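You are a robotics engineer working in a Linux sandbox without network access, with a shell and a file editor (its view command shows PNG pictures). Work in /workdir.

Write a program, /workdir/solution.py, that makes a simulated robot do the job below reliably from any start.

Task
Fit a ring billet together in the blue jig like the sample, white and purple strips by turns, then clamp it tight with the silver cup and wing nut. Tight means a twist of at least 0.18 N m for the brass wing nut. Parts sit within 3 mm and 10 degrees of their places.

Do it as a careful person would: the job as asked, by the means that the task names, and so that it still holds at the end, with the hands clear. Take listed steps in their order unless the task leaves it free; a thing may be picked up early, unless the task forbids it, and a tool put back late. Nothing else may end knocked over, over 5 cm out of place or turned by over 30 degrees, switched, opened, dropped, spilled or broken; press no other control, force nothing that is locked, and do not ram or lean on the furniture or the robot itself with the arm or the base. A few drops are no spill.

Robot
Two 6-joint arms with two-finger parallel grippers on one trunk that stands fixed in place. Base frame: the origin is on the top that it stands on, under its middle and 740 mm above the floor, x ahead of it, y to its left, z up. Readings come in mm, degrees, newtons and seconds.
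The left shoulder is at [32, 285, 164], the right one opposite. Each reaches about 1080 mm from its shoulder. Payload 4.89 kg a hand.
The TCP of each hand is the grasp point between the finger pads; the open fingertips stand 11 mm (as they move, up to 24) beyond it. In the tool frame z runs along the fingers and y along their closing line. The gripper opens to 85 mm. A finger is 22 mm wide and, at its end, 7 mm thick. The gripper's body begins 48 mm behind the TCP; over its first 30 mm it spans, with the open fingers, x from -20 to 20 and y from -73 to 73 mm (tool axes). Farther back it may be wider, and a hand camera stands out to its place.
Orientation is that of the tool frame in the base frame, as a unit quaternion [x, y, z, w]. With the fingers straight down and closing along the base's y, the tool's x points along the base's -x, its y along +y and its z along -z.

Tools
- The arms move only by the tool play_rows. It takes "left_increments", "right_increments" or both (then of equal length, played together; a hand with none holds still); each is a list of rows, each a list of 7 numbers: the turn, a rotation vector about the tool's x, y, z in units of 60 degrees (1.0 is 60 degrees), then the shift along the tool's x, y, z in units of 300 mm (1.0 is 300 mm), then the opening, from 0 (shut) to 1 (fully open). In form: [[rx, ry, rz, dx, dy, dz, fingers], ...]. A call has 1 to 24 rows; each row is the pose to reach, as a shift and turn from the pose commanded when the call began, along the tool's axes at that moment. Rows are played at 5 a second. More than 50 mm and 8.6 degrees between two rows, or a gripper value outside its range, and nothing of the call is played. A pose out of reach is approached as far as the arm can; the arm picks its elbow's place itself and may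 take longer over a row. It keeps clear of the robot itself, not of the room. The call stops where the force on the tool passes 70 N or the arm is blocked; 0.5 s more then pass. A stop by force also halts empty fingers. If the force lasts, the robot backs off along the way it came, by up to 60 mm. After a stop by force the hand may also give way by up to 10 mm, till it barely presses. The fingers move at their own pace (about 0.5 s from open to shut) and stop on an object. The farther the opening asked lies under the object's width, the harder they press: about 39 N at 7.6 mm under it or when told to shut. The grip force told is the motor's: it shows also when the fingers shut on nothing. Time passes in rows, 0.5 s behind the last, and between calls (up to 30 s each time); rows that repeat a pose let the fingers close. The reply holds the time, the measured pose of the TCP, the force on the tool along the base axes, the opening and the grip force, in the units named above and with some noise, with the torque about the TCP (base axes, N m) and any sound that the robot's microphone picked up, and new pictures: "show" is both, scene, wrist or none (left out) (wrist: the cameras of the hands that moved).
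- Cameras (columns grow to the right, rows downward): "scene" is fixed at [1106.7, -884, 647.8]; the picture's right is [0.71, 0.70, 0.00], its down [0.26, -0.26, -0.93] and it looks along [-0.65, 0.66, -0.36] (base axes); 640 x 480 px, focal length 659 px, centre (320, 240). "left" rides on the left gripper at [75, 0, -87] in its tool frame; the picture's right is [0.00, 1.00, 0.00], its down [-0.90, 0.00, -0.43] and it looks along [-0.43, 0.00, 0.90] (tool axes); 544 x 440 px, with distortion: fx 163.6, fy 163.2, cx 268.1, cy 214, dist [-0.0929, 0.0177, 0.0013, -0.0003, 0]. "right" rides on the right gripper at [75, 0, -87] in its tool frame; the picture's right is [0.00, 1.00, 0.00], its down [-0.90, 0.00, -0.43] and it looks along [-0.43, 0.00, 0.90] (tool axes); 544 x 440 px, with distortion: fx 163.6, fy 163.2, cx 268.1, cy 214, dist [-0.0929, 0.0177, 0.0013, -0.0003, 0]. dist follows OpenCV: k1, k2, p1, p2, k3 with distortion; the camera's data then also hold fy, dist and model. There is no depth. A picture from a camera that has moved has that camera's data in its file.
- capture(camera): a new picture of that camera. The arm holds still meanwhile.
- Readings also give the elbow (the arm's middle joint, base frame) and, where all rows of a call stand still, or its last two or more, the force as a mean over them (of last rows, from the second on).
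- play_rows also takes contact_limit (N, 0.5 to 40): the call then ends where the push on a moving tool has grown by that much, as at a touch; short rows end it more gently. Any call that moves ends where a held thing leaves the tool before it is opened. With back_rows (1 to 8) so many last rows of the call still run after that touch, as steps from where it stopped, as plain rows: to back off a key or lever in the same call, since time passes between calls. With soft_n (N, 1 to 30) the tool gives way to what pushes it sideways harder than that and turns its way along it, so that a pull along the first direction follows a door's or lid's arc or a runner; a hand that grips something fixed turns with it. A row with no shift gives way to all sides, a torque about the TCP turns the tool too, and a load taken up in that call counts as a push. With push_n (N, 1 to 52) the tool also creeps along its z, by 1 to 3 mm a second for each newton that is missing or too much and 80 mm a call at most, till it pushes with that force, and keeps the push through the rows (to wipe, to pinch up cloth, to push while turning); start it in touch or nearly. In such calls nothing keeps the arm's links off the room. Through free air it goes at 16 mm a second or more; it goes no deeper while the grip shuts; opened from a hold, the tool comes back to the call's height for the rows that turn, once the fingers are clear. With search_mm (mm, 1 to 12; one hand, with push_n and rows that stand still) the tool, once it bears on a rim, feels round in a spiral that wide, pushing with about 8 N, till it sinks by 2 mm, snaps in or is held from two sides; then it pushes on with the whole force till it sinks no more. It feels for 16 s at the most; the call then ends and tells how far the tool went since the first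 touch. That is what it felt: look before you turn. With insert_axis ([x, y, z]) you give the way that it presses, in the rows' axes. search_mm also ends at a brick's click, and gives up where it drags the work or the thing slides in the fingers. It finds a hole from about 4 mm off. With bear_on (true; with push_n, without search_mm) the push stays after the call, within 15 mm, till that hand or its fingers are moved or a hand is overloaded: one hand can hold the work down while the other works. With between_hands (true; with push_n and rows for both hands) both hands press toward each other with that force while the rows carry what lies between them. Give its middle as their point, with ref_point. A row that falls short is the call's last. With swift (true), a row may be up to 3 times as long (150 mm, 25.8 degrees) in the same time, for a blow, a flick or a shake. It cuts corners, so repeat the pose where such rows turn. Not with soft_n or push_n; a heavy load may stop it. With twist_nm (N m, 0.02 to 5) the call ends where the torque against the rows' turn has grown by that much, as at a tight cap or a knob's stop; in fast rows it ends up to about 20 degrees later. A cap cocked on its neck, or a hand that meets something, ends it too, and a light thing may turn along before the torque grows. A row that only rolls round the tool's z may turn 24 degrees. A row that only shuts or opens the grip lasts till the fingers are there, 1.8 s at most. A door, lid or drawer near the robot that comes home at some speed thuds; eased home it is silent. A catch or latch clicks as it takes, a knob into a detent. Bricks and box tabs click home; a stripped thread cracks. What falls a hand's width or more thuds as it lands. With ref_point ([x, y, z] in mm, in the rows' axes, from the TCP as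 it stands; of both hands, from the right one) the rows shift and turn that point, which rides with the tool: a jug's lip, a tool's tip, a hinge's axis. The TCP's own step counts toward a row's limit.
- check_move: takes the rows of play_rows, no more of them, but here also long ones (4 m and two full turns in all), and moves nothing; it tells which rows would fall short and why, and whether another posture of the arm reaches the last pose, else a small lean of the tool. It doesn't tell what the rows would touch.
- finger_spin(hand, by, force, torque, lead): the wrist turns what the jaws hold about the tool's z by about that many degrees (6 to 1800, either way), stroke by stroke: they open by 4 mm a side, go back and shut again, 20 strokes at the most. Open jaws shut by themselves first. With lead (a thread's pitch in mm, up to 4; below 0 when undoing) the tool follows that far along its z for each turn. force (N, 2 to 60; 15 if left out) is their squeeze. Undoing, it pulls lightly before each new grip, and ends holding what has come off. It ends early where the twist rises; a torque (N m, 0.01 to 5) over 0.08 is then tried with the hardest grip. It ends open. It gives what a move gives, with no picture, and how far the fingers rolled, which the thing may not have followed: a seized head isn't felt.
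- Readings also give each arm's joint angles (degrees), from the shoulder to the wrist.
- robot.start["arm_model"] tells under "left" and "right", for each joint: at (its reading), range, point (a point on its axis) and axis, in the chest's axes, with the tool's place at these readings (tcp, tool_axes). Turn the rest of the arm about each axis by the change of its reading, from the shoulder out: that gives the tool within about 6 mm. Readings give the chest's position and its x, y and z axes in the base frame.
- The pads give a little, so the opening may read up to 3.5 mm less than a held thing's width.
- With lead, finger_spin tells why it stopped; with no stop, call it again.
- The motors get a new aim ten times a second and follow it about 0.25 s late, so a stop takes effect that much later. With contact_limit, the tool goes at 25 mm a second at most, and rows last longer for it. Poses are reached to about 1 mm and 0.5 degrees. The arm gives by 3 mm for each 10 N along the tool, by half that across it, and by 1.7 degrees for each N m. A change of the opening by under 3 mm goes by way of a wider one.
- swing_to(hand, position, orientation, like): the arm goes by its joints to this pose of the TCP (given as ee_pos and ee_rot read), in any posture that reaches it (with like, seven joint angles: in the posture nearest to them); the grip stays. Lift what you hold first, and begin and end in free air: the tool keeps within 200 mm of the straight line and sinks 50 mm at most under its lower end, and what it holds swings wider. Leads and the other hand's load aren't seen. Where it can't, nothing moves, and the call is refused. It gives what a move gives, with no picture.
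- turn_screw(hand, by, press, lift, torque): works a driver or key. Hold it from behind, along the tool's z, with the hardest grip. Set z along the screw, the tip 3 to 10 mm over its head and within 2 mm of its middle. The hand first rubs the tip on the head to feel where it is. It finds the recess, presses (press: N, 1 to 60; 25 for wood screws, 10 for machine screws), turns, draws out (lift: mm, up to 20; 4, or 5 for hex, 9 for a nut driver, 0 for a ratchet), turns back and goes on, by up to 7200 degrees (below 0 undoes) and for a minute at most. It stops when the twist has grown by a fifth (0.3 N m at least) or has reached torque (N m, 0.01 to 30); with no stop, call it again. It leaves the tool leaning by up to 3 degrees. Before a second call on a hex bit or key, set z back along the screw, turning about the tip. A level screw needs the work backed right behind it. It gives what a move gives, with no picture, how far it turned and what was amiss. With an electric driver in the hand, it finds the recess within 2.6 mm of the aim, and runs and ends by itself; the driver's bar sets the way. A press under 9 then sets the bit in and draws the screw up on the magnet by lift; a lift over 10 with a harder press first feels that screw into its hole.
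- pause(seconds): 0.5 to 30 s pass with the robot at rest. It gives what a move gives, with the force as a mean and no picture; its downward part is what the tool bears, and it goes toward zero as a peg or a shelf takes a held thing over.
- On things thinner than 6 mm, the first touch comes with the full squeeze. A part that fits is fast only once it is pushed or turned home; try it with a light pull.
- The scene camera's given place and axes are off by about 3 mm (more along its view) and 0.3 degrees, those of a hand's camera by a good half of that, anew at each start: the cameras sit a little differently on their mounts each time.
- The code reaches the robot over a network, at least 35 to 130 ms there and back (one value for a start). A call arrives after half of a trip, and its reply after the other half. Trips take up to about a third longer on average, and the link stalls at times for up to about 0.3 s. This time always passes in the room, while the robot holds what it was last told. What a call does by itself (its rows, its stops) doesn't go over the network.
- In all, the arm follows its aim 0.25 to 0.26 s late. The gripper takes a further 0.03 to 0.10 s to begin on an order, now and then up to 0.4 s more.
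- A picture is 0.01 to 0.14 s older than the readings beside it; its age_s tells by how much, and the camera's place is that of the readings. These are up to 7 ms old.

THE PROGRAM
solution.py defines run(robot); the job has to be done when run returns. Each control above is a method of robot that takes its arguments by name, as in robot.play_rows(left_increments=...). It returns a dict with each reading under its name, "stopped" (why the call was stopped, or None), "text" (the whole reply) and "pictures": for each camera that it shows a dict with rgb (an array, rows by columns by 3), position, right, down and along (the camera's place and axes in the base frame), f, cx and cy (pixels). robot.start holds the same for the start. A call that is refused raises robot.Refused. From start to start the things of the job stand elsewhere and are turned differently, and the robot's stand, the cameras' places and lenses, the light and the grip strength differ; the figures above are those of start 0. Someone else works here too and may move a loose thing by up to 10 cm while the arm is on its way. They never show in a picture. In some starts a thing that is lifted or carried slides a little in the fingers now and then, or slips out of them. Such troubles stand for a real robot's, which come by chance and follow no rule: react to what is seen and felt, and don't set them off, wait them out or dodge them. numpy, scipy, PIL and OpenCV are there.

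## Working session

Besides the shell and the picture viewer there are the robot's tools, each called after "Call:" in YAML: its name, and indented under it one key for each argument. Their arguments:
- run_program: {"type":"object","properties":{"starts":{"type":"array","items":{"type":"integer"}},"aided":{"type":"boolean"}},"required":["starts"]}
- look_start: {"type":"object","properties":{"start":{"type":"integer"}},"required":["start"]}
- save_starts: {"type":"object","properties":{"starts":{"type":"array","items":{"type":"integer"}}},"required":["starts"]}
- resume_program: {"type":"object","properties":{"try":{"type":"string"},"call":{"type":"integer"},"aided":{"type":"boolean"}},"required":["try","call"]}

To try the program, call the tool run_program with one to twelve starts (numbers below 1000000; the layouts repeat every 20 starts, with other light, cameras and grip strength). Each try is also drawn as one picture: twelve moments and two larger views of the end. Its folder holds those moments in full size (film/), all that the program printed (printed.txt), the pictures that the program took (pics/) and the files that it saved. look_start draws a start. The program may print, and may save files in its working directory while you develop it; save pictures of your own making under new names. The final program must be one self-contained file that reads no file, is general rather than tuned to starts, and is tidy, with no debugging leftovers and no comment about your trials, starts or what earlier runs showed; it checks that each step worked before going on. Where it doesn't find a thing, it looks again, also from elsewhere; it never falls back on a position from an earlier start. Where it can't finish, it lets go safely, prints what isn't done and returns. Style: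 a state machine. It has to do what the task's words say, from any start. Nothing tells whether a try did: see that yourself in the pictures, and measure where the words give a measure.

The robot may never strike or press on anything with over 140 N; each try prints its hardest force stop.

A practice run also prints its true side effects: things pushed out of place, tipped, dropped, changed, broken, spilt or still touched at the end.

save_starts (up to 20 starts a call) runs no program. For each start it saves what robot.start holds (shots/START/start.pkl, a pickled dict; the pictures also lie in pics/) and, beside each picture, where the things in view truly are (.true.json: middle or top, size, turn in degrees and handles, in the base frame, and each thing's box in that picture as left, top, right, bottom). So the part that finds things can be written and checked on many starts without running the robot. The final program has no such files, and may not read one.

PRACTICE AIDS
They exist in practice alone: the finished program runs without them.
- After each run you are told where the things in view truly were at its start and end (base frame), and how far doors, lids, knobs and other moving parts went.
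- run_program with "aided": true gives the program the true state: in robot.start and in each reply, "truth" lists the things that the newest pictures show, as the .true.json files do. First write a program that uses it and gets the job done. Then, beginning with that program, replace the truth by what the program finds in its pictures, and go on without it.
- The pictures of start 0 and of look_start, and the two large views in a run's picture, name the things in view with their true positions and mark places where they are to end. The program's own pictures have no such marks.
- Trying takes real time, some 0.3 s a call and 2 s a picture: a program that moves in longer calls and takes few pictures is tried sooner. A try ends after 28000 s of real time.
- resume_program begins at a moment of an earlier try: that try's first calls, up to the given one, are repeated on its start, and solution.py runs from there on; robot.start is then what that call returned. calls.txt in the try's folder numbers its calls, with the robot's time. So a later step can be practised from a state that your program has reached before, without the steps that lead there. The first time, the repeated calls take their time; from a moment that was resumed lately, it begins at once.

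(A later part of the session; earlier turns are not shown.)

```bash
cd /workdir && cat src/d_see.py src/e_bench.py
```

```text
# ---------------------------------------------------------------------------------------------
# Seeing
# ---------------------------------------------------------------------------------------------

def sample(image, pixels, method=cv2.INTER_LINEAR):
    pixels = np.asarray(pixels, np.float32)
    if pixels.size == 0:
        return np.zeros(pixels.shape[:-1] + image.shape[2:], np.float32)
    values = cv2.remap(image, pixels.reshape(len(pixels), -1, 2), None, method)
    return values.reshape(pixels.shape[:-1] + image.shape[2:])


def grid(xs, ys, z):
    return np.stack(np.meshgrid(xs, ys, [z], indexing="ij"), -1)[:, :, 0].astype(float)


def camera_pose(picture):
    axes = Rotation.from_matrix(np.c_[picture["right"], picture["down"], picture["along"]])
    return pose_of(picture["position"], axes.as_matrix())


class Camera:
    """A camera's pose on its carrier, which is a tool or the base; calibration improves it."""

    def __init__(self, picture, carrier):
        self.mount = inverse(carrier) @ camera_pose(picture)


class View:
    """A picture, with the pose of its camera's carrier and the hands that can show in it."""

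    def __init__(self, picture, camera, carrier, hands, floor_under):
        self.camera, self.carrier, self.hands, self.floor_under = camera, carrier, hands, floor_under
        self.tints = {}
        self.before = None  # an earlier view from the same place
        self.focal = np.array([picture["f"], picture.get("fy", picture["f"])])
        self.centre = np.array([picture["cx"], picture["cy"]]) - 0.5
        self.distortion = np.asarray(picture.get("dist", np.zeros(5)), float)
        self.image = cv2.GaussianBlur(np.asarray(picture["rgb"], np.float32), (0, 0), 0.6)

    @property
    def pose(self):
        return self.carrier @ self.camera.mount

    def carried(self, motion, tint):
        """This view of a held part, as if it had been taken after the hand made the motion."""
        self.tinted(tint)
        view = copy(self)
        view.carrier, view.hands = motion @ self.carrier, [(shape, motion @ pose) for shape, pose in self.hands]
        return view

    def pixels(self, local):
        x, y, depth = local.T
        x, y = (x, y) / np.maximum(depth, np.hypot(x, y) / 3 + 1e-6)
        k1, k2, p1, p2, k3 = self.distortion
        r = x * x + y * y
        gain = 1 + r * (k1 + r * (k2 + r * k3))
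        bent = np.array([x * gain + 2 * p1 * x * y + p2 * (r + 2 * x * x),
                         y * gain + 2 * p2 * x * y + p1 * (r + 2 * y * y)])
        return bent.T * self.focal + self.centre

    def project(self, points):
        return self.pixels(apply(inverse(self.pose), points))

    def frames(self, pixels):
        return ((pixels > 4) & (pixels < np.array(self.image.shape[1::-1]) - 5)).all(-1)

    def sees(self, points, bodies):
        seen = self.frames(self.project(points))
        for shape, pose in bodies:
            back = inverse(pose)
            seen &= ~shape.hides(apply(back, points), apply(back, self.pose[:3, 3]), grow=-0.6)
        return seen

    def outline(self, shape, pose, bodies):
        """The shape's edges that neither the bodies nor the hands hide, in its own frame."""
        points, along = shape.outline(apply(inverse(pose), self.pose[:3, 3]))
        seen = self.sees(apply(pose, points), bodies + self.hands)
        return points[seen], along[seen]

    def trace(self, points, along, local_pose):
        """The pixels of edge points and the edges' normals there."""
        pixels = self.pixels(apply(local_pose, points))
        return pixels, unit(self.pixels(apply(local_pose, points + 0.1 * along)) - pixels)[:, ::-1] * (1, -1)

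    def cover(self, bodies, grow=0):
        mask = np.zeros(self.image.shape[:2], np.uint8)
        for shape, pose in bodies:
            for corners in shape.solids:
                local = apply(inverse(self.pose) @ pose, corners)
                ahead = local[local[:, 2] > 0]
                if len(ahead):
                    cv2.fillConvexPoly(mask, cv2.convexHull(self.pixels(ahead).round().astype(np.int32)), 1)
        return cv2.dilate(mask, np.ones((2 * grow + 1,) * 2, np.uint8))

    @cached_property
    def wood(self):
        """The bench's colour in this picture, which stands for the light and the colour cast."""
        points = grid(np.arange(100, 440, 15), np.arange(-520, 520, 15), 0).reshape(-1, 3)
        points = points[self.sees(points, self.hands)]
        colours = (sample(self.image, self.project(points)) if len(points) > 20 else self.image.reshape(-1, 3)) + 4
        colours = colours[colours[:, 1] > 0.6 * np.median(colours[:, 1])]
        redness = colours[:, 0] / colours[:, 1]
        return np.median(colours[redness >= np.percentile(redness, 35)], axis=0)

    @cached_property
    def tones(self):
        """Log ratios against the wood: of the lightness, of red to green and of blue to green."""
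        red, green, cool = np.log((self.image + 4) / self.wood).transpose(2, 0, 1)
        return np.dstack([(red + green) / 2, red - green, cool - green]).astype(np.float32)

    light = property(lambda self: self.tones[..., 0])
    red = property(lambda self: self.tones[..., 1])
    cool = property(lambda self: self.tones[..., 2])

    def on_levels(self, *levels):
        """For each level, the points at which the pixels' rays come down to it."""
        rows, columns = np.indices(self.image.shape[:2], np.float32)
        bent = (np.dstack([columns, rows]) - self.centre) / self.focal
        plane = cv2.undistortPoints(bent.reshape(-1, 1, 2), np.eye(3), self.distortion).reshape(bent.shape)
        rays, eye = np.dstack([plane, np.ones_like(rows)]) @ self.pose[:3, :3].T, self.pose[:3, 3]
        rays /= np.minimum(rays[..., 2:], -0.01)
        return {level: eye + (level - eye[2]) * rays for level in levels}

    @cached_property
    def odd(self):
        """How much each pixel differs from the surface that would show there, from 0 to 1."""
        surface = np.zeros(self.image.shape[:2], np.uint8)
        for level, points in self.on_levels(1, 5, BOARD_TOP, 10, 17, BOARD_TOP + DISC_TOP, RACK_TOP).items():
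            floor = self.floor_under(points)
            surface = np.where(floor >= level, floor + (floor > level), surface).astype(np.uint8)
        rest = self.tones * (60, 170, 130)
        for label in np.unique(surface)[1:]:
            beside = (cv2.dilate(np.uint8(surface == label), np.ones((41, 41))) > 0) & (surface < label)
            if beside.any():
                rest[surface == label] += np.median(rest[beside], axis=0) - np.median(rest[surface == label], axis=0)
        rest = np.clip(rest + 128, 0, 255).astype(np.uint8)
        odd = ramp(np.linalg.norm(cv2.absdiff(rest, cv2.medianBlur(rest, 71)), axis=2), 9, 22).astype(np.float32)
        rims = cv2.morphologyEx(surface, cv2.MORPH_GRADIENT, np.ones((3, 3))) > 0
        return np.where(rims, cv2.morphologyEx(odd, cv2.MORPH_OPEN, np.ones((5, 5))), odd)

    def tinted(self, tint):
        if tint not in self.tints:
            self.tints[tint] = tint(self)
        return self.tints[tint]

    @cached_property
    def contrast(self):
        """The step from pixel to pixel that counts as half an edge."""
        return 0.07 * float(self.wood[1])

    @cached_property
    def grain(self):
        """Edge strength from 0 to 1, as a vector at twice the angle of the edge's normal."""
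        dx, dy = (cv2.Scharr(self.image, -1, *order, scale=1 / 32) for order in ((1, 0), (0, 1)))
        xx, yy, xy = (dx * dx).sum(2), (dy * dy).sum(2), (dx * dy).sum(2)
        field = np.dstack([xx - yy, 2 * xy]) / (xx + yy + self.contrast ** 2)[..., None]
        return cv2.GaussianBlur(field, (0, 0), 0.6)

    def find_edges(self, pixels, normals, reach):
        """The offset of the likeliest edge along each normal, and its strength from 0 to 1."""
        steps = np.arange(-reach - 1, reach + 1.1, 0.5)
        profile = sample(self.image, pixels[:, None] + steps[:, None] * normals[:, None], cv2.INTER_CUBIC)
        slope = np.linalg.norm(profile[:, 2:] - profile[:, :-2], axis=2)
        steps, before, peak, after = steps[2:-2], slope[:, :-2], slope[:, 1:-1], slope[:, 2:]
        strength = ((peak >= before) & (peak >= after)) * peak / (peak + 2 * self.contrast)
        best = np.arange(len(pixels)), np.argmax(strength * np.exp(-0.5 * (steps / reach) ** 2), axis=1)
        bend = np.minimum(before - 2 * peak + after, -1e-6)[best]
        offsets = steps[best[1]] + 0.5 * np.clip(0.5 * (before - after)[best] / bend, -0.5, 0.5)
        agreement = (sample(self.grain, pixels + offsets[:, None] * normals) * doubled(normals)).sum(1)
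        return offsets, np.sqrt(strength[best] * np.clip(agreement, 0, 1))


def changed(view):
    """The tint of what was not yet there in the earlier view from the same place."""
    earlier = sample(view.before.tones, view.before.project(view.on_levels(BOARD_TOP)[BOARD_TOP]))
    earlier += np.median(view.tones - earlier, axis=(0, 1))
    excess = np.maximum(view.tones - cv2.dilate(earlier, None), cv2.erode(earlier, None) - view.tones)
    return ramp(np.linalg.norm(np.maximum(excess, 0) * (80, 170, 130), axis=2), 4, 12).astype(np.float32)


def doubled(normals):
    return np.c_[normals[:, 0] ** 2 - normals[:, 1] ** 2, 2 * normals[:, 0] * normals[:, 1]]


def adjust(sightings, spreads, reaches):
    """The unknowns that lay model edges best on picture edges, within the spreads expected.

    A sighting is a view, a function that gives the edges in it, and a function that gives their
    pose in the camera's frame; both functions take the unknowns.
    """
    spreads = np.maximum(spreads, 1e-4)
    unknowns = np.zeros(len(spreads))
    for reach in reaches:
        misses, weights, slopes = [], [], []
        for view, edges_at, pose_at in sightings:
            points, along = edges_at(unknowns)
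            pixels, normals = view.trace(points, along, pose_at(unknowns))
            offsets, strengths = view.find_edges(pixels, normals, reach)
            moved = [view.pixels(apply(pose_at(unknowns + step), points)) for step in np.eye(len(spreads)) * 0.01]
            slopes.append(((np.array(moved) - pixels) * normals).sum(2).T / 0.01)
            misses.append(offsets)
            weights.append(strengths ** 2)
        misses, weights, slopes = np.concatenate(misses), np.concatenate(weights), np.vstack(slopes)
        step = np.zeros(len(spreads))
        for scale in (1.0, 0.5, 0.25, 0.2, 0.2):
            weighted = slopes.T * weights / (1 + ((misses - slopes @ step) / (scale * reach)) ** 2)
            step = np.linalg.solve(weighted @ slopes + np.diag(spreads ** -2.0),
                                   weighted @ misses - unknowns / spreads ** 2)
        unknowns = unknowns + step
    return unknowns


SLIDING, TUMBLING = (3, 3, 0, 0, 0, 10), (3, 3, 3, 10, 10, 10)


def fit(shape, pose, views, bodies, spreads, reaches=(3, 2, 2, 1.5), axes=np.eye(3)):
    """The pose near the given one that fits the views; spreads are shifts and turns along axes."""
    pivot = pose_of(apply(pose, shape.middle), axes)
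    from_pivot = inverse(pivot) @ pose

    def moved(step):
        return nudge(pivot, step) @ from_pivot

    return moved(adjust([(view,
                          lambda step, view=view: view.outline(shape, moved(step), bodies),
                          lambda step, back=inverse(view.pose): back @ moved(step))
                         for view in views], spreads, reaches))


def support(shape, pose, views, bodies):
    """How well the views bear out the shape's edges at this pose, from 0 to 1."""
    total, count = 0.0, 20
    for view in views:
        pixels, normals = view.trace(*view.outline(shape, pose, bodies), inverse(view.pose) @ pose)
        offsets, strengths = view.find_edges(pixels, normals, 1.5)
        total += (strengths * np.exp(-0.5 * (offsets / 0.7) ** 2)).sum()
        count += len(offsets)
    return total / count


def tint_share(tint, shape, pose, views, bodies):
    """The share of the shape's picture that has the tint."""
    total, count = 0.0, 5
    for view in views:
        points = apply(pose, shape.inside)
        values = sample(view.tinted(tint), view.project(points[view.sees(points, bodies + view.hands)]))
        total += values.sum()
        count += len(values)
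    return total / count


def likeness(kind, pose, views, bodies):
    """How much the views look like such a part at this pose, by its edges and its colour."""
    share = tint_share(kind.tint, kind.shape, pose, views, bodies)
    return support(kind.shape, pose, views, bodies) * ramp(share, 0.05, 0.5)


def likeliest(kind, guesses, views, bodies):
    """The best of the guesses, each a (trust, pose), as its likeness times its trust and its pose."""
    return max(((trust * likeness(kind, pose, views, bodies), pose) for trust, pose in guesses), key=lambda entry: entry[0])


def scan(shape, poses, shifts, views, bodies):
    """The poses, each moved by the shift that suits it best, the likeliest first."""
    guesses = []
    for pose in poses:
        scores, count = np.zeros(len(shifts)), 10
        centre = apply(pose, shape.middle)
        for view in views:
            points, along = view.outline(shape, pose, bodies)
            thinned = np.linspace(0, len(points) - 1, min(len(points), 100)).astype(int)
            pixels, normals = view.trace(points[thinned], along[thinned], inverse(view.pose) @ pose)
            slides = view.project(centre + shifts) - view.project(centre)
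            scores += sample(view.grain, slides[:, None] + pixels).reshape(len(shifts), -1) @ doubled(normals).ravel()
            count += len(pixels)
        guesses.append((scores.max() / count, shift(*shifts[scores.argmax()]) @ pose))
    return [pose for _, pose in sorted(guesses, key=lambda guess: -guess[0])]


def locate(kind, spot, floors, views, bodies, credence, tries):
    """The likeness and the pose of the part that best fits near the spot; credence weighs a pose."""
    steps = np.arange(-0.6 * kind.shape.radius, 0.6 * kind.shape.radius + 1, 1.5)
    shifts = np.array(list(product(steps, steps, np.subtract(floors, max(floors)))))
    rests = [shift(*(spot - apply(rest, kind.shape.middle))[:2], max(floors) - kind.shape.bottom(rest)) @ rest
             for rest in kind.rests]
    guesses = []
    for guess in scan(kind.shape, rests, shifts, views, bodies)[:tries]:
        resting = fit(kind.shape, guess, views, bodies, SLIDING)
        leaning = fit(kind.shape, resting, views, bodies, TUMBLING)
        guesses += [(credence(resting), resting), (0.88 * credence(leaning), leaning)]
    return likeliest(kind, guesses, views, bodies)


def locate_near(kind, pose, views, bodies):
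    """The likeness and the pose of a resting part, which may have been pushed a little."""
    shifts = grid(np.arange(-15, 16, 1.5), np.arange(-15, 16, 1.5), 0).reshape(-1, 3)
    stayed = fit(kind.shape, pose, views, bodies, (1, 1, 0, 0, 0, 3))
    pushed = fit(kind.shape, scan(kind.shape, [pose], shifts, views, bodies)[0], views, bodies, SLIDING)
    return likeliest(kind, [(1.0, stayed), (0.8, pushed)], views, bodies)


def locate_held(kind, pose, tool, views):
    """The likeness and the pose of a held part, which may have slid and swung between the pads."""
    pinch, axes = tool @ shift(z=14) @ turn(X, 90), tool[:3, :3]
    swings = [about(pinch, angle) @ pose for angle in range(-36, 37, 3)]
    slides = np.array(list(product(np.arange(-9, 10, 1.5), [0], np.arange(-9, 16, 1.5)))) @ axes.T
    guesses = [(1.0, 0.3, pose)] + [(0.85, 3, guess) for guess in scan(kind.shape, swings, slides, views, [])[:3]]
    return likeliest(kind, [(trust, fit(kind.shape, guess, views, [], (slack, 0.2, slack, 0.3, 2 * slack, 1), axes=axes))
                            for trust, slack, guess in guesses], views, [])


def plan_map(views, tint, points, bodies=()):
    """The mean of a tint at a grid of points, over the views in which nothing hides them."""
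    total, count = 0.0, 0
    for view in views:
        pixels = view.project(points)
        seen = view.frames(pixels) & (sample(view.cover([*bodies, *view.hands], 2), pixels) == 0)
        total, count = total + seen * sample(view.tinted(tint), pixels), count + seen
    return (total / np.maximum(count, min(len(views), 2))).astype(np.float32)


def find_jig(views, floors=(BOARD_TOP,)):
    points = grid(np.arange(40, 620, 2), np.arange(-520, 520, 2), BOARD_TOP + DISC_TOP)
    radii = np.linalg.norm(grid(np.arange(-70, 71, 2), np.arange(-70, 71, 2), 0), axis=2)
    ring = 1.0 * ((radii > 30) & (radii < DISC_RADIUS)) - 1.0 * ((radii > 62) & (radii < 70))
    scores = cv2.filter2D(plan_map(views, blue, points), -1, ring / (ring > 0).sum())
    if scores.max() < 0.25:
        return None
    x, y, _ = points.reshape(-1, 3)[scores.argmax()]
    poses = [fit(JIG, shift(x, y, z), views, [], (5, 5, 0, 0, 0, 0), (6, 4, 3, 2)) for z in floors]
    return max(poses, key=lambda pose: support(JIG, pose, views, []))


def find_board(views):
    points = grid(np.arange(0, 640, 4), np.arange(-560, 560, 4), BOARD_TOP)
    layout = plan_map(views, lambda view: pale_wood(view) + blue(view) - 0.5, points)
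    around = grid(np.arange(-280, 281, 4), np.arange(-280, 281, 4), 0)
    guesses = []
    for angle in range(0, 360, 3):
        local = apply(turn(Z, -angle), around)
        pattern = 2.0 * (within(local, BOARD_SPAN) & ~within(local, RACK_SPAN)) - within(local, BOARD_SPAN, 24)
        scores = cv2.filter2D(layout, -1, pattern / np.abs(pattern).sum(), borderType=cv2.BORDER_CONSTANT)
        guesses.append((scores.max(), angle, *points.reshape(-1, 3)[scores.argmax(), :2]))
    score, angle, x, y = max(guesses)
    if score < 0.15:
        return None
    return fit(BOARD, shift(x, y) @ turn(Z, angle), views, [], (8, 8, 0, 0, 0, 2), (6, 4, 3, 2))


def calibrate(views, board, jig):
    """Correct the cameras' mounts from their views of the board and the jig; returns both poses."""
    cameras = list(dict.fromkeys(view.camera for view in views))

    def sighting(view, shape, pose, bodies, first):
        edges, own = view.outline(shape, pose, bodies), 12 + 6 * cameras.index(view.camera)
        return view, lambda _: edges, lambda x: inverse(nudge(view.pose, x[own:own + 6])) @ nudge(pose, x[first:first + 6])

    for reaches in ((7, 5, 4, 3), (3, 2, 2, 1.5, 1.5)):
        standing = [(DISC, jig), (POST, jig), (SAMPLE, board @ shift(*SAMPLE_PLACE))]
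        sightings = [sighting(view, BOARD, board, standing, 0) for view in views]
        sightings += [sighting(view, JIG, jig, [(BOARD, board)], 6) for view in views]
        spreads = (5, 5, 0, 0, 0, 1) + (5, 5, 0, 0, 0, 0) + (3, 3, 3, 0.5, 0.5, 0.5) * len(cameras)
        steps = adjust(sightings, spreads, reaches).reshape(-1, 6)
        board, jig = nudge(board, steps[0]), nudge(jig, steps[1])
        for camera, step in zip(cameras, steps[2:]):
            camera.mount = nudge(camera.mount, step)
    return board, jig


# ---------------------------------------------------------------------------------------------
# What is where
# ---------------------------------------------------------------------------------------------

class Bench:
    """The poses of the board, the jig and the parts, as last seen."""

    def __init__(self):
        self.board = self.jig = None
        self.core, self.cup, self.nut = Part(BLACK_CORE), Part(SILVER_CUP), Part(WING_NUT)
        self.strips = [Part(kind) for kind in (WHITE_STRIP, PURPLE_STRIP) * 3]
        self.compared = []  # the latest views that each have an earlier one
        self.parts = [self.core, *self.strips, self.cup, self.nut]

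    def floors(self):
        return [(BOARD, self.board), (DISC, self.jig)]

    def standing(self, *without):
        return ([(MAST, np.eye(4)), (SAMPLE, self.board @ shift(*SAMPLE_PLACE))]
                + [(part.kind.shape, part.pose) for part in self.parts if part.pose is not None and part not in without])

    def bodies(self, *without):
        return self.floors() + [(POST, self.jig)] + self.standing(*without)

    def floor_under(self, points):
        local = apply(inverse(self.board), points)
        on_disc = np.linalg.norm(points[..., :2] - self.jig[:2, 3], axis=-1) < DISC_RADIUS
        return np.select([on_disc, within(local, RACK_SPAN), within(local, BOARD_SPAN)],
                         [round(self.jig[2, 3] + DISC_TOP), RACK_TOP, BOARD_TOP])

    def height(self, pose):
        return pose[2, 3] - self.jig[2, 3]

    def sought_by_change(self, part):
        return part.strayed and bool(self.compared)

    def freshness(self, part, pose):
        """How surely, from 0 to 1, a part that has strayed is new at this pose."""
        if not self.sought_by_change(part):
            return 1.0
        return ramp(tint_share(changed, part.kind.shape, pose, self.compared, self.bodies(part)), 0.04, 0.25)

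    def locate(self, part, spot, views, tries):
        shape, bodies = part.kind.shape, self.bodies(part)
        floors = set(self.floor_under(spot + lathe((0, 0), (shape.radius, 0))))
        if np.linalg.norm((spot - self.jig[:3, 3])[:2]) < DISC_RADIUS:
            floors |= {round(apply(other.pose, other.kind.shape.corners)[:, 2].max()) for other in self.parts if other.fitted}
            floors |= {self.jig[2, 3] + COLLAR_TOP}

        def credence(pose):
            gap = clearance(shape, pose, bodies)
            resting = ramp(gap, -6, -2) * ramp(gap, 8, 3) * ramp(overlap(shape, pose, bodies), 0.35, 0.1)
            return resting * self.freshness(part, pose)

        return locate(part.kind, spot, sorted(floors), views, bodies, credence, tries)

    def search(self, part, views):
        """The poses at which the part may lie, the likeliest first."""
        shape, tint = part.kind.shape, part.kind.tint
        points = apply(self.board, grid(*(np.arange(*span, 2.0) for span in BENCH_SPAN), 0))
        points[..., 2] = self.floor_under(points) + np.ptp(shape.corners, axis=0).min() * 0.6
        if self.sought_by_change(part):
            views, tint = self.compared, lambda view: (0.2 + view.tinted(part.kind.tint)) * view.tinted(changed)
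        evidence = plan_map(views, tint, points, [(POST, self.jig)] + self.standing(part))
        evidence[points[..., 0] < 20] = 0
        evidence = ndimage.gaussian_filter(evidence, shape.radius / 7)
        evidence /= evidence.max() + 0.01
        peaks = (evidence == ndimage.maximum_filter(evidence, 21)) & (evidence > 0.3)
        found = []
        for strength, spot in sorted(zip(evidence[peaks], points[peaks]), key=lambda entry: -entry[0])[:5]:
            clear = [view for view in views if view.sees(spot[None] + 5 * Z, self.bodies(part) + view.hands)[0]]
            clear.sort(key=lambda view: np.linalg.norm(view.pose[:3, 3] - spot) / view.focal[0])
            if clear:
                score, pose = self.locate(part, spot, clear[:3], tries=3)
                found.append((score + 0.1 * strength, pose))
        return [pose for score, pose in sorted(found, key=lambda entry: -entry[0]) if score > 0.08]

    def read_rack(self, views):
        """Note which holes of the rack hold a strip, and its colour."""
        for strip in self.strips:
            if strip.racked:
                strip.forget()
        holes = [self.board @ shift(x, y, BOARD_TOP) for x, y in RACK_HOLES]
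        for hole in holes:
            bodies = self.bodies(*self.strips) + [(STRIP, other) for other in holes if other is not hole]
            pose = fit(STRIP, hole, views, bodies, (0.5, 0.5, 0, 0, 0, 5))
            kind = PURPLE_STRIP if tint_share(purple, STRIP, pose, views, bodies) > 0.3 else WHITE_STRIP
            unplaced = [strip for strip in self.strips if strip.kind is kind and strip.pose is None]
            if unplaced and likeness(kind, pose, views, bodies) > SURE and likeness(kind.by_head(), pose, views, bodies) > LIKELY:
                strip = min(unplaced, key=lambda strip: strip.strayed)
                strip.pose, strip.racked = pose, True

    def jig_is_there(self, views):
        """Whether the views show the jig where it was."""
        bodies = [(BOARD, self.board)] + self.standing()
        nearby = fit(JIG, self.jig, views, bodies, (3, 3, 0, 0, 0, 0))
        return support(JIG, self.jig, views, bodies) > max(SURE, 0.85 * support(JIG, nearby, views, bodies))

    def follow_jig(self, views):
        """Bring the jig's pose up to date, with all that is in it; False if it is not in sight."""
        fitted = [part for part in self.parts if part.fitted]
        for guess in (lambda: self.jig, lambda: find_jig(views, (BOARD_TOP, 0))):
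            pose = guess()
            if pose is None:
                break
            riders = [(part.kind.shape, pose @ inverse(self.jig) @ part.pose) for part in fitted]
            bodies = [(BOARD, self.board)] + self.standing(*fitted) + riders
            pose = fit(JIG, pose, views, bodies, (3, 3, 0, 0, 0, 0), (5, 3, 2, 2, 1.5))
            if support(JIG, pose, views, bodies) > 1.5 * SURE:
                for part in fitted:
                    part.pose = pose @ inverse(self.jig) @ part.pose
                self.jig = pose
                return True
        return False

    def follow_billet(self, views):
        """Bring the core's pose up to date: it turns freely on the rod, and its strips with it."""
        billet = [part for part in (self.core, *self.strips) if part.fitted]
        back, bodies = inverse(self.core.pose), self.bodies(*billet)
        shape = Shape([apply(back @ part.pose, solid) for part in billet for solid in part.kind.shape.solids],
                      CORE.rings, spacing=2)
        centred = self.jig @ shift(z=DISC_TOP) @ turn(Z, heading((inverse(self.jig) @ self.core.pose)[:, 0]))
        guesses = scan(shape, [centred @ turn(Z, angle) for angle in range(-28, 29, 4)], np.zeros((1, 3)), views, bodies)
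        motion = fit(shape, guesses[0], views, bodies, (0.3, 0.3, 0, 0, 0, 4), (2, 1.5, 1.5)) @ back
        for part in billet:
            part.pose = motion @ part.pose

    def missing_strips(self, views):
        return [strip for strip in self.strips
                if strip.fitted and likeness(strip.kind.by_head(), strip.pose, views, self.bodies(strip)) < LIKELY]

    def slot_of(self, pose):
        return round(heading((inverse(self.core.pose) @ pose)[:, 3]) / 60) % 6

    def seats(self, part):
        """The poses in the jig that the part may take."""
        if part not in self.strips:
            return [self.jig @ shift(z=part.kind.seat) @ spin for spin in spun(UPRIGHT, 360, 15)]
        taken = {self.slot_of(strip.pose): strip.kind for strip in self.strips if strip.fitted}
        free = [slot for slot in range(6) if slot not in taken
                and all((kind is part.kind) == ((slot - other) % 2 == 0) for other, kind in taken.items())]
        return [self.core.pose @ turn(Z, 60 * slot) @ shift(SLOT_RADIUS) @ spin
                for slot in free for spin in spun(UPRIGHT, 360, 90)]

    def find_in_jig(self, part, views):
        """The likeness and the pose of the part in a seat of the jig, or straight above one."""
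        kind, bodies = part.kind, self.bodies(part)
        distinct = {WING_NUT: slice(12), BLACK_CORE: slice(4), SILVER_CUP: slice(1)}.get(kind, slice(0, None, 4))
        rises = np.outer(np.arange(-8 if kind is WING_NUT else 0, kind.entry - kind.seat + 2, 1.5), Z)
        seats = self.seats(part)[distinct]
        guesses = scan(kind.shape, seats, rises, views, bodies)[:4] + scan(kind.shape, seats, rises[:1], views, bodies)[:6]
        poses = [fit(kind.shape, guess, views, bodies, (0.5, 0.5, 1, 0.5, 0.5, 5), (2, 1.5, 1.5)) for guess in guesses]
        trusts = [1.0 if kind is WING_NUT or abs(self.height(pose) - kind.seat) < 1 else 0.88 for pose in poses]
        return likeliest(kind.by_head(), zip(trusts, poses), views, bodies)

    def free_spots(self, part):
        """Flat places with room round them, where a part can be put down and taken anew."""
        room = Shape([lathe((part.kind.shape.radius + 20, 2), (part.kind.shape.radius + 20, 100), sides=12)])
        spots = apply(self.board, [(-5, -137, 0), (15, 130, 0), (135, 0, 0), (135, -150, 0), (-140, 0, 0), (0, -310, 0)])
        spots[:, 2] = self.floor_under(spots)
        return [spot for spot in spots if clearance(room, pose_of(spot), self.bodies(part)) > 0]
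```

```bash
cd /workdir && cat src/f_arm.py src/g_plan.py
```

```text
# ---------------------------------------------------------------------------------------------
# The arms
# ---------------------------------------------------------------------------------------------

DOWN = turn(Y, 180)
UPPER_ARM, FOREARM, WRIST_SIDE, WRIST_LINK, WRIST_TO_TCP, LINK_RADIUS = 425.0, 392.0, 133.0, 100.0, 242.0, 60.0
ROLL_LIMIT = 168.0
TRAVEL_HEIGHT = 140.0  # the hand and its load cross the bench no lower than this
SHOULDER = Shape([lathe((80, -164), (64, -64), sides=12), box((-64, 64), (-64, 205), (-64, 70))], spacing=10)


class Link:
    """The robot and its latest readings."""

    def __init__(self, robot):
        self.robot, self.readings = robot, robot.start

    def call(self, control, **arguments):
        """Returns why the call was stopped, or None."""
        self.readings = getattr(self.robot, control)(**arguments)
        return self.readings["stopped"]

    def picture(self, camera):
        return self.robot.capture(camera=camera)["pictures"][camera]


class Arm:
    """One arm.  Its posture is the wrist's azimuth, reach and height and the tool's pitch, lean and roll."""

    def __init__(self, link, name):
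        self.link, self.name = link, name
        self.inward = -1 if name == "left" else 1
        self.shoulder = np.array([60.0, -420.0 * self.inward, 164.0])
        self.parked = self.tool_at([0, 500, 480, 0, 0, 0])
        self.opening = min(self.width, 85.0)
        self.load = []  # the shape that it holds, with that shape's pose in the tool frame

    def reading(self, name):
        return self.link.readings[f"{self.name}_{name}"]

    @property
    def tool(self):
        return pose_of(self.reading("ee_pos"), Rotation.from_quat(self.reading("ee_rot")).as_matrix())

    @property
    def width(self):
        return max(self.reading("gripper_width"), 0.0)

    def posture(self, tool):
        wrist = apply(tool, -WRIST_TO_TCP * Z) - self.shoulder
        reach = np.sqrt(max(wrist[:2] @ wrist[:2] - WRIST_SIDE ** 2, 1.0))
        azimuth = heading(wrist) - heading((reach, self.inward * WRIST_SIDE))
        axes = turn(Z, -azimuth) @ tool @ DOWN
        return np.array([azimuth, reach, wrist[2], heading(axes[[2, 0], 2]),
                         -np.degrees(np.arcsin(np.clip(axes[1, 2], -1, 1))), heading(axes[1, [1, 0]])])

    def tool_at(self, posture):
        azimuth, reach, height, pitch, lean, roll = posture
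        return (self.plane(azimuth) @ shift(reach, self.inward * WRIST_SIDE, height)
                @ turn(Y, pitch) @ turn(X, lean) @ turn(Z, roll) @ DOWN @ shift(z=WRIST_TO_TCP))

    def plane(self, azimuth):
        return pose_of(self.shoulder) @ turn(Z, azimuth)

    def shoulder_body(self, tool):
        return SHOULDER, self.plane(self.posture(tool)[0] + 90 - 90 * self.inward)

    def links(self, posture):
        """Points along the arm's links, or None where it cannot take the posture."""
        azimuth, reach, height, pitch, lean, roll = posture
        side, wrist = self.inward * Y, np.array([reach, 0, height])
        cuff = wrist - WRIST_LINK * turn(Y, pitch)[:3, 0]
        span = np.linalg.norm(cuff)
        if not (170 < span < 805 and cuff[0] > 70 and -75 < pitch < 95 and abs(lean) < 62 and abs(roll) < ROLL_LIMIT):
            return None
        bend = np.degrees(np.arccos((UPPER_ARM ** 2 + span ** 2 - FOREARM ** 2) / (2 * UPPER_ARM * span)))
        elbow = apply(turn(Y, -bend), unit(cuff) * UPPER_ARM)
        joints = np.array([150 * side, elbow + 175 * side, elbow - 10 * side, cuff - 10 * side,
                           cuff + WRIST_SIDE * side, wrist + WRIST_SIDE * side])
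        return apply(self.plane(azimuth), np.linspace(joints[:-1], joints[1:], 7).reshape(-1, 3))

    def raised(self, tool, load):
        bottom = min(shape.bottom(tool @ pose) for shape, pose in [(hand_shape(20, 85), np.eye(4)), *load])
        return shift(z=max(0.0, TRAVEL_HEIGHT - bottom)) @ tool

    def play(self, poses, **options):
        """Take the tool through the poses; returns why it was stopped, or None."""
        for first in range(0, len(poses), 24):
            ways = inverse(self.tool) @ np.array(poses[first:first + 24])
            rows = [np.r_[turn_of(way) / 60, way[:3, 3] / 300, self.opening / 85].tolist() for way in ways]
            stopped = self.link.call("play_rows", **{f"{self.name}_increments": rows}, **options)
            if stopped:
                return stopped
        return None

    def move(self, target, step=40.0):
        return self.play(line(self.tool, target, step) + [target])

    def settle(self, target, slack=0.45):
        """Go to the target and correct what the move left over."""
        for _ in range(4):
            if self.move(target, step=20.0) or np.linalg.norm((self.tool - target)[:3, 3] * (1, 1, 0.3)) < slack:
                break

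    def feel(self, target, step=3.0, force=5.0):
        """Go slowly towards the target; returns whether a touch ended the move."""
        return any(self.play(line(self.tool, stage, step), contact_limit=force)
                   for stage in line(self.tool, target, 20.0, 180.0))

    def travel(self, target):
        """Go up, across the bench and down to the target."""
        if distance(self.tool, target) < 5 and turn_between(self.tool, target) < 2:
            return None
        ends = [self.posture(self.raised(tool, self.load)) for tool in (self.tool, target)]
        way = line(self.tool, self.tool_at(ends[0]), 5.0)
        way += [self.raised(self.tool_at(posture), self.load) for posture in np.linspace(*ends, 120)]
        way += line(way[-1], target, 5.0)
        poses = [self.tool]
        for pose, following in zip(way, way[1:]):
            moving, coming = pose[:3, 3] - poses[-1][:3, 3], following[:3, 3] - pose[:3, 3]
            corner = moving @ coming < 0.7 * np.linalg.norm(moving) * np.linalg.norm(coming) - 1
            if corner or distance(poses[-1], following) > 45 or turn_between(poses[-1], following) > 8:
                poses.append(pose)
        return self.play(poses[1:] + [target, target])

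    def roll(self, angle, **options):
        """Turn the tool about its own axis; a positive angle is anticlockwise as seen from the wrist."""
        count = int(abs(angle) // 23) + 1
        return self.play([self.tool @ turn(Z, -angle * (i + 1) / count) for i in range(count)], **options)

    def grip(self, opening):
        self.opening = min(opening, 85.0)
        self.play([self.tool])


# ---------------------------------------------------------------------------------------------
# Planning
# ---------------------------------------------------------------------------------------------

PAD_HALF_WIDTH, PINCH_DEPTH, RELEASE_GAP = 11.0, 8.0, 7
STEEPEST_GRASP, STEEPEST_RELEASE = 62, 91
HAND_LINE = (-60 * Z, -150 * Z)
APPROACH = 45.0       # how far before a grasp the hand halts to look again
STROKE_START = 140.0  # the wrist's roll at which a stroke of the nut begins


@dataclass
class Grasp:
    arm: Arm
    held: np.ndarray  # the part's pose in the tool frame
    width: int
    opening: int
    lays: list        # the ways in which the part may be put down; None if it goes to the jig


def cheapest(options, full_cost, limit):
    """The best of the options (least cost, option); full_cost gives (cost added, result) or None."""
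    best_cost, best, feasible = np.inf, None, 0
    for cost, option in sorted(options, key=lambda entry: entry[0])[:limit]:
        if cost >= best_cost - 1 or feasible >= 25:
            break
        added, result = full_cost(*option) or (np.inf, None)
        feasible += result is not None
        if cost + added < best_cost:
            best_cost, best = cost + added, result
    return None if best is None else (best_cost, best)


def tool_tilt(tool):
    return 180 - tilt_of(tool)


def lay_costs(lays, held):
    """What it costs to put a held part down in each of these ways: for the tool's tilt and the part's."""
    ups = np.array(lays)[:, 2, :3]
    tool_tilts, tilts = np.degrees(np.arccos(np.clip([-ups @ held[2, :3], ups[:, 2]], -1, 1)))
    return np.where(tool_tilts < STEEPEST_RELEASE, (tool_tilts / 25) ** 2 + ((tilts - tilts[0]) / 12) ** 2, np.inf)


def rough_pinches(shape, pose, must_hold):
    """Level pinches across a part as it lies: each a cost, the points that the pads meet and the closing line.

    Unless it must hold, a pinch will also do that may only shove the part into a handier lie.
    """
    middle = pose_of(apply(pose, shape.middle)) @ turn(Z, heading(pose[:, 2 if 8 < tilt_of(pose) < 172 else 0]))
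    for spin, offset in product(spun(UPRIGHT, 180, 15), (0, 0.6, -0.6)):
        frame = middle @ spin @ shift(offset * shape.radius)
        points = apply(inverse(frame) @ pose, shape.edges[0])
        points = points[abs(points[:, 0]) < PAD_HALF_WIDTH]
        if len(points) == 0 or np.ptp(points[:, 1]) > 78 or offset and np.ptp(points[:, 0]) < 0.7 * PAD_HALF_WIDTH:
            continue
        sides = [(y, points[(abs(points[:, 1] - y) < 0.8) & (abs(points[:, 0]) < 7)])
                 for y in (points[:, 1].min(), points[:, 1].max())]
        pair = np.array([(near[:, 0].mean(), y, near[:, 2].max() - 1) for y, near in sides if len(near)])
        if len(pair) == 2 and angle_between(pair[1] - pair[0], Y) < 30:
            yield 8 * abs(offset), apply(frame, pair), frame[:3, 1]
        elif not must_hold:
            yield 12, apply(frame, [(0, y, points[:, 2].mean()) for y, _ in sides]), frame[:3, 1]


class Planner:
    """Chooses arms and hand poses that keep clear of everything on and around the bench."""

    def __init__(self, bench, arms):
        self.bench, self.arms = bench, arms
        self.shunned = []  # each an arm and a pose that it did not get to

    def reaches(self, arm, tool, load=()):
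        """Whether the arm gets to the pose from above, clear of the room, the mast and the parked arm."""
        if any(each is arm and distance(pose, tool) < 40 and turn_between(pose, tool) < 40 for each, pose in self.shunned):
            return False
        other = next(each for each in self.arms if each is not arm)
        idle = np.vstack([other.links(other.posture(other.parked)), apply(other.parked, HAND_LINE),
                          other.shoulder, other.shoulder - 100 * Z])
        for pose in (tool, arm.raised(tool, load)):
            links = arm.links(arm.posture(pose))
            if links is None:
                return False
            apart = np.linalg.norm(np.vstack([links, apply(pose, HAND_LINE)])[:, None] - idle, axis=2).min()
            room = min((apply(inverse(self.bench.board), links)[:, :2] - ROOM_CORNER).min(), MAST.gap(links).min(),
                       links[:, 2].min(), apart - LINK_RADIUS - 10)
            low = links[links[:, 2] < TRAVEL_HEIGHT + LINK_RADIUS]
            if room < LINK_RADIUS + 25 or len(low) and any(
                    shape.gap(apply(inverse(place), low)).min() < LINK_RADIUS + 10 for shape, place in self.bench.bodies()):
                return False
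        return True

    def effort(self, arm, tool, roll):
        """The cost of a pose: for the tool's tilt, the wrist's way from this roll and the arm's stretch."""
        posture = arm.posture(tool)
        return (tool_tilt(tool) / 25) ** 2 + abs(posture[5] - roll) / 90 + ((posture[1] - 480) / 250) ** 2

    def viewpoint(self, spot, heights, aside, arms):
        """An arm and a tool pose from which its camera looks at the spot, from so far aside."""
        def full_cost(arm, tool):
            eye, bodies = apply(tool, (75, 0, -87)), self.bench.bodies() + [arm.shoulder_body(tool)]
            if not self.reaches(arm, tool) or clearance(hand_shape(0, 40, 85), tool, bodies, 20) < 15:
                return None
            hidden = sum(shape.hides(apply(inverse(pose), [spot]), apply(inverse(pose), eye), 8)[0] for shape, pose in bodies)
            return 3 * hidden, (arm, tool)

        options = []
        for arm, height, yaw, pitch in product(arms, heights, range(0, 360, 45), (0, 25, -25)):
            tool = pose_of(spot) @ turn(Z, yaw) @ turn(Y, pitch) @ shift(55, aside, height - 87) @ DOWN
            cost = (height - heights[0]) / 20 + self.effort(arm, tool, arm.posture(arm.tool)[5])
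            options.append((cost + distance(arm.tool, tool) / 300, (arm, tool)))
        return (cheapest(options, full_cost, 400) or (0, None))[1]

    def side_shows(self, arm, tool, eye):
        """A further pose, if one is needed, at which the eye can see a part swing between the pads."""
        def side_on(pose):
            return abs(unit(eye - pose[:3, 3]) @ pose[:3, 1])

        turned = [about(pose_of(tool[:3, 3]), angle) @ tool for angle in (-60, 60) if side_on(tool) < 0.5]
        return sorted((pose for pose in turned if self.reaches(arm, pose, arm.load)), key=side_on)[-1:]

    def release(self, part, grasp, roll):
        """The cost, the part's goal and the height over it at which the fingers have room to open."""
        arm, shape, bodies = grasp.arm, part.kind.shape, self.bench.bodies(part)
        hand = hand_shape(grasp.width, min(grasp.width + RELEASE_GAP, 85))

        def full_cost(goal, tool):
            lift = 0.0
            while lift <= (4 if grasp.lays else part.kind.fall):
                gap = clearance(hand, shift(z=lift) @ tool, bodies + [arm.shoulder_body(tool)], 4)
                if gap >= (0.3 if grasp.lays else 2.2 if shape is STRIP else 1.2):
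                    room = clearance(hand, shift(z=lift + 4) @ tool, bodies, 4)
                    ways = [shift(z=lift) @ tool @ shift(z=-back) for back in (0, APPROACH)]
                    reached = all(self.reaches(arm, way, [(shape, grasp.held)]) for way in ways)
                    return (lift / 10 + 4 - room, (goal, lift)) if reached else None
                lift += max(0.5 - gap, 1.0)
            return None

        if grasp.lays:
            costs = lay_costs(grasp.lays, grasp.held)
            lay = grasp.lays[costs.argmin()]
            centred = shift(*-apply(lay, shape.middle)[:2], -shape.bottom(lay)) @ lay
            goals = [pose_of(spot) @ spin @ centred for spot in self.bench.free_spots(part) for spin in spun(UPRIGHT, 360, 30)]
        else:
            goals, roll = self.bench.seats(part), STROKE_START if part.kind is WING_NUT else roll
        tools = [(goal, goal @ inverse(grasp.held)) for goal in goals]
        return cheapest([(self.effort(arm, tool, roll), (goal, tool)) for goal, tool in tools
                         if tool_tilt(tool) < STEEPEST_RELEASE and arm.links(arm.posture(tool)) is not None], full_cost, 40)

    def pinches(self, part, lays):
        """Tool poses that have the pads on a pair of points, with their cost, the part's pose and the points."""
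        poses = part.pose @ np.array(part.kind.ends)
        if lays:
            holds = [(pose, *pinch) for pose in poses
                     for pinch in rough_pinches(part.kind.shape, pose, must_hold=turn_between(lays[0], pose) > 0.01)]
        else:
            holds = [(pose, 0, apply(pose, pair), unit(pose[:3, :3] @ (pair[1] - pair[0])))
                     for pose in poses for pair in part.kind.pinches]
        for (pose, cost, points, closing), order, pitch in product(holds, (1, -1), range(-180, 180, 15)):
            points, closing = points[::order], order * closing
            ahead = unit(np.cross(Z if lays else pose[:3, 2], closing))
            tool = pose_of(points.mean(0), np.c_[ahead, closing, np.cross(ahead, closing)]) @ turn(Y, pitch)
            cost += lay_costs(lays or UPRIGHT, inverse(tool) @ pose).min()
            cost += (angle_between(points[1] - points[0], closing) / 15) ** 2
            if tool_tilt(tool) < STEEPEST_GRASP and cost < np.inf and (lays or pitch == 0 or part.kind is not WING_NUT):
                on_pads = apply(inverse(tool), points)
                depth = on_pads[:, 2].max() + PINCH_DEPTH - fingertip(np.ptp(on_pads[:, 1]))
                for aside in (0, 5, -5, 8, -8):
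                    yield cost + abs(aside) / 5, pose, points, tool @ shift(aside, 0, depth)

    def grasp(self, part, lays):
        """The best grasp of a part, and the part's pose as the grasp counts it."""
        shape, bodies = part.kind.shape, self.bench.bodies(part)

        def full_cost(arm, pose, points, tool, play):
            width = round((points[1] - points[0]) @ tool[:3, 1])
            opening = min(width + play, 85)
            hand, around = hand_shape(width, opening), bodies + [arm.shoulder_body(tool)]
            for _ in range(6):
                on_pads = apply(inverse(tool), points)
                hold = min(PAD_HALF_WIDTH - np.abs(on_pads[:, 0]).max(), fingertip(width) - on_pads[:, 2].max())
                gap = clearance(hand, tool, around, 14) if hold > 1 else -np.inf
                if gap > 0.2 or gap < -13:
                    break
                tool = shift(z=max(0.3 - gap, 0.3)) @ tool
            if (gap <= 0.2 or clearance(hand_shape(opening), tool, [(shape, pose)]) < 0.2
                    or not all(self.reaches(arm, tool @ shift(z=-back), [(shape, inverse(tool) @ pose)]) for back in (0, APPROACH))):
                return None
            room = min(clearance(hand, tool @ shift(z=-back), around, 5) for back in (5, 20, APPROACH))
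            grasp = Grasp(arm, inverse(tool) @ pose, width, opening, lays)
            ending = self.release(part, grasp, arm.posture(tool)[5]) if room > 0.3 else None
            if ending is None:
                return None
            counted = (tool_tilt(ending[1][0] @ inverse(grasp.held)) / 25) ** 2
            return ending[0] - counted + 5 - room + 8 / min(hold, 4) - 2, (grasp, pose)

        options = []
        for (cost, pose, points, tool), arm in product(self.pinches(part, lays), self.arms):
            if arm.links(arm.posture(tool)) is not None:
                cost += self.effort(arm, tool, arm.posture(arm.tool)[5]) + distance(arm.tool, tool) / 400
                options += [(cost + narrow, (arm, pose, points, tool, play)) for narrow, play in ((0, 16), (2, 7))]
        return (cheapest(options, full_cost, 2500) or (0, None))[1]
```

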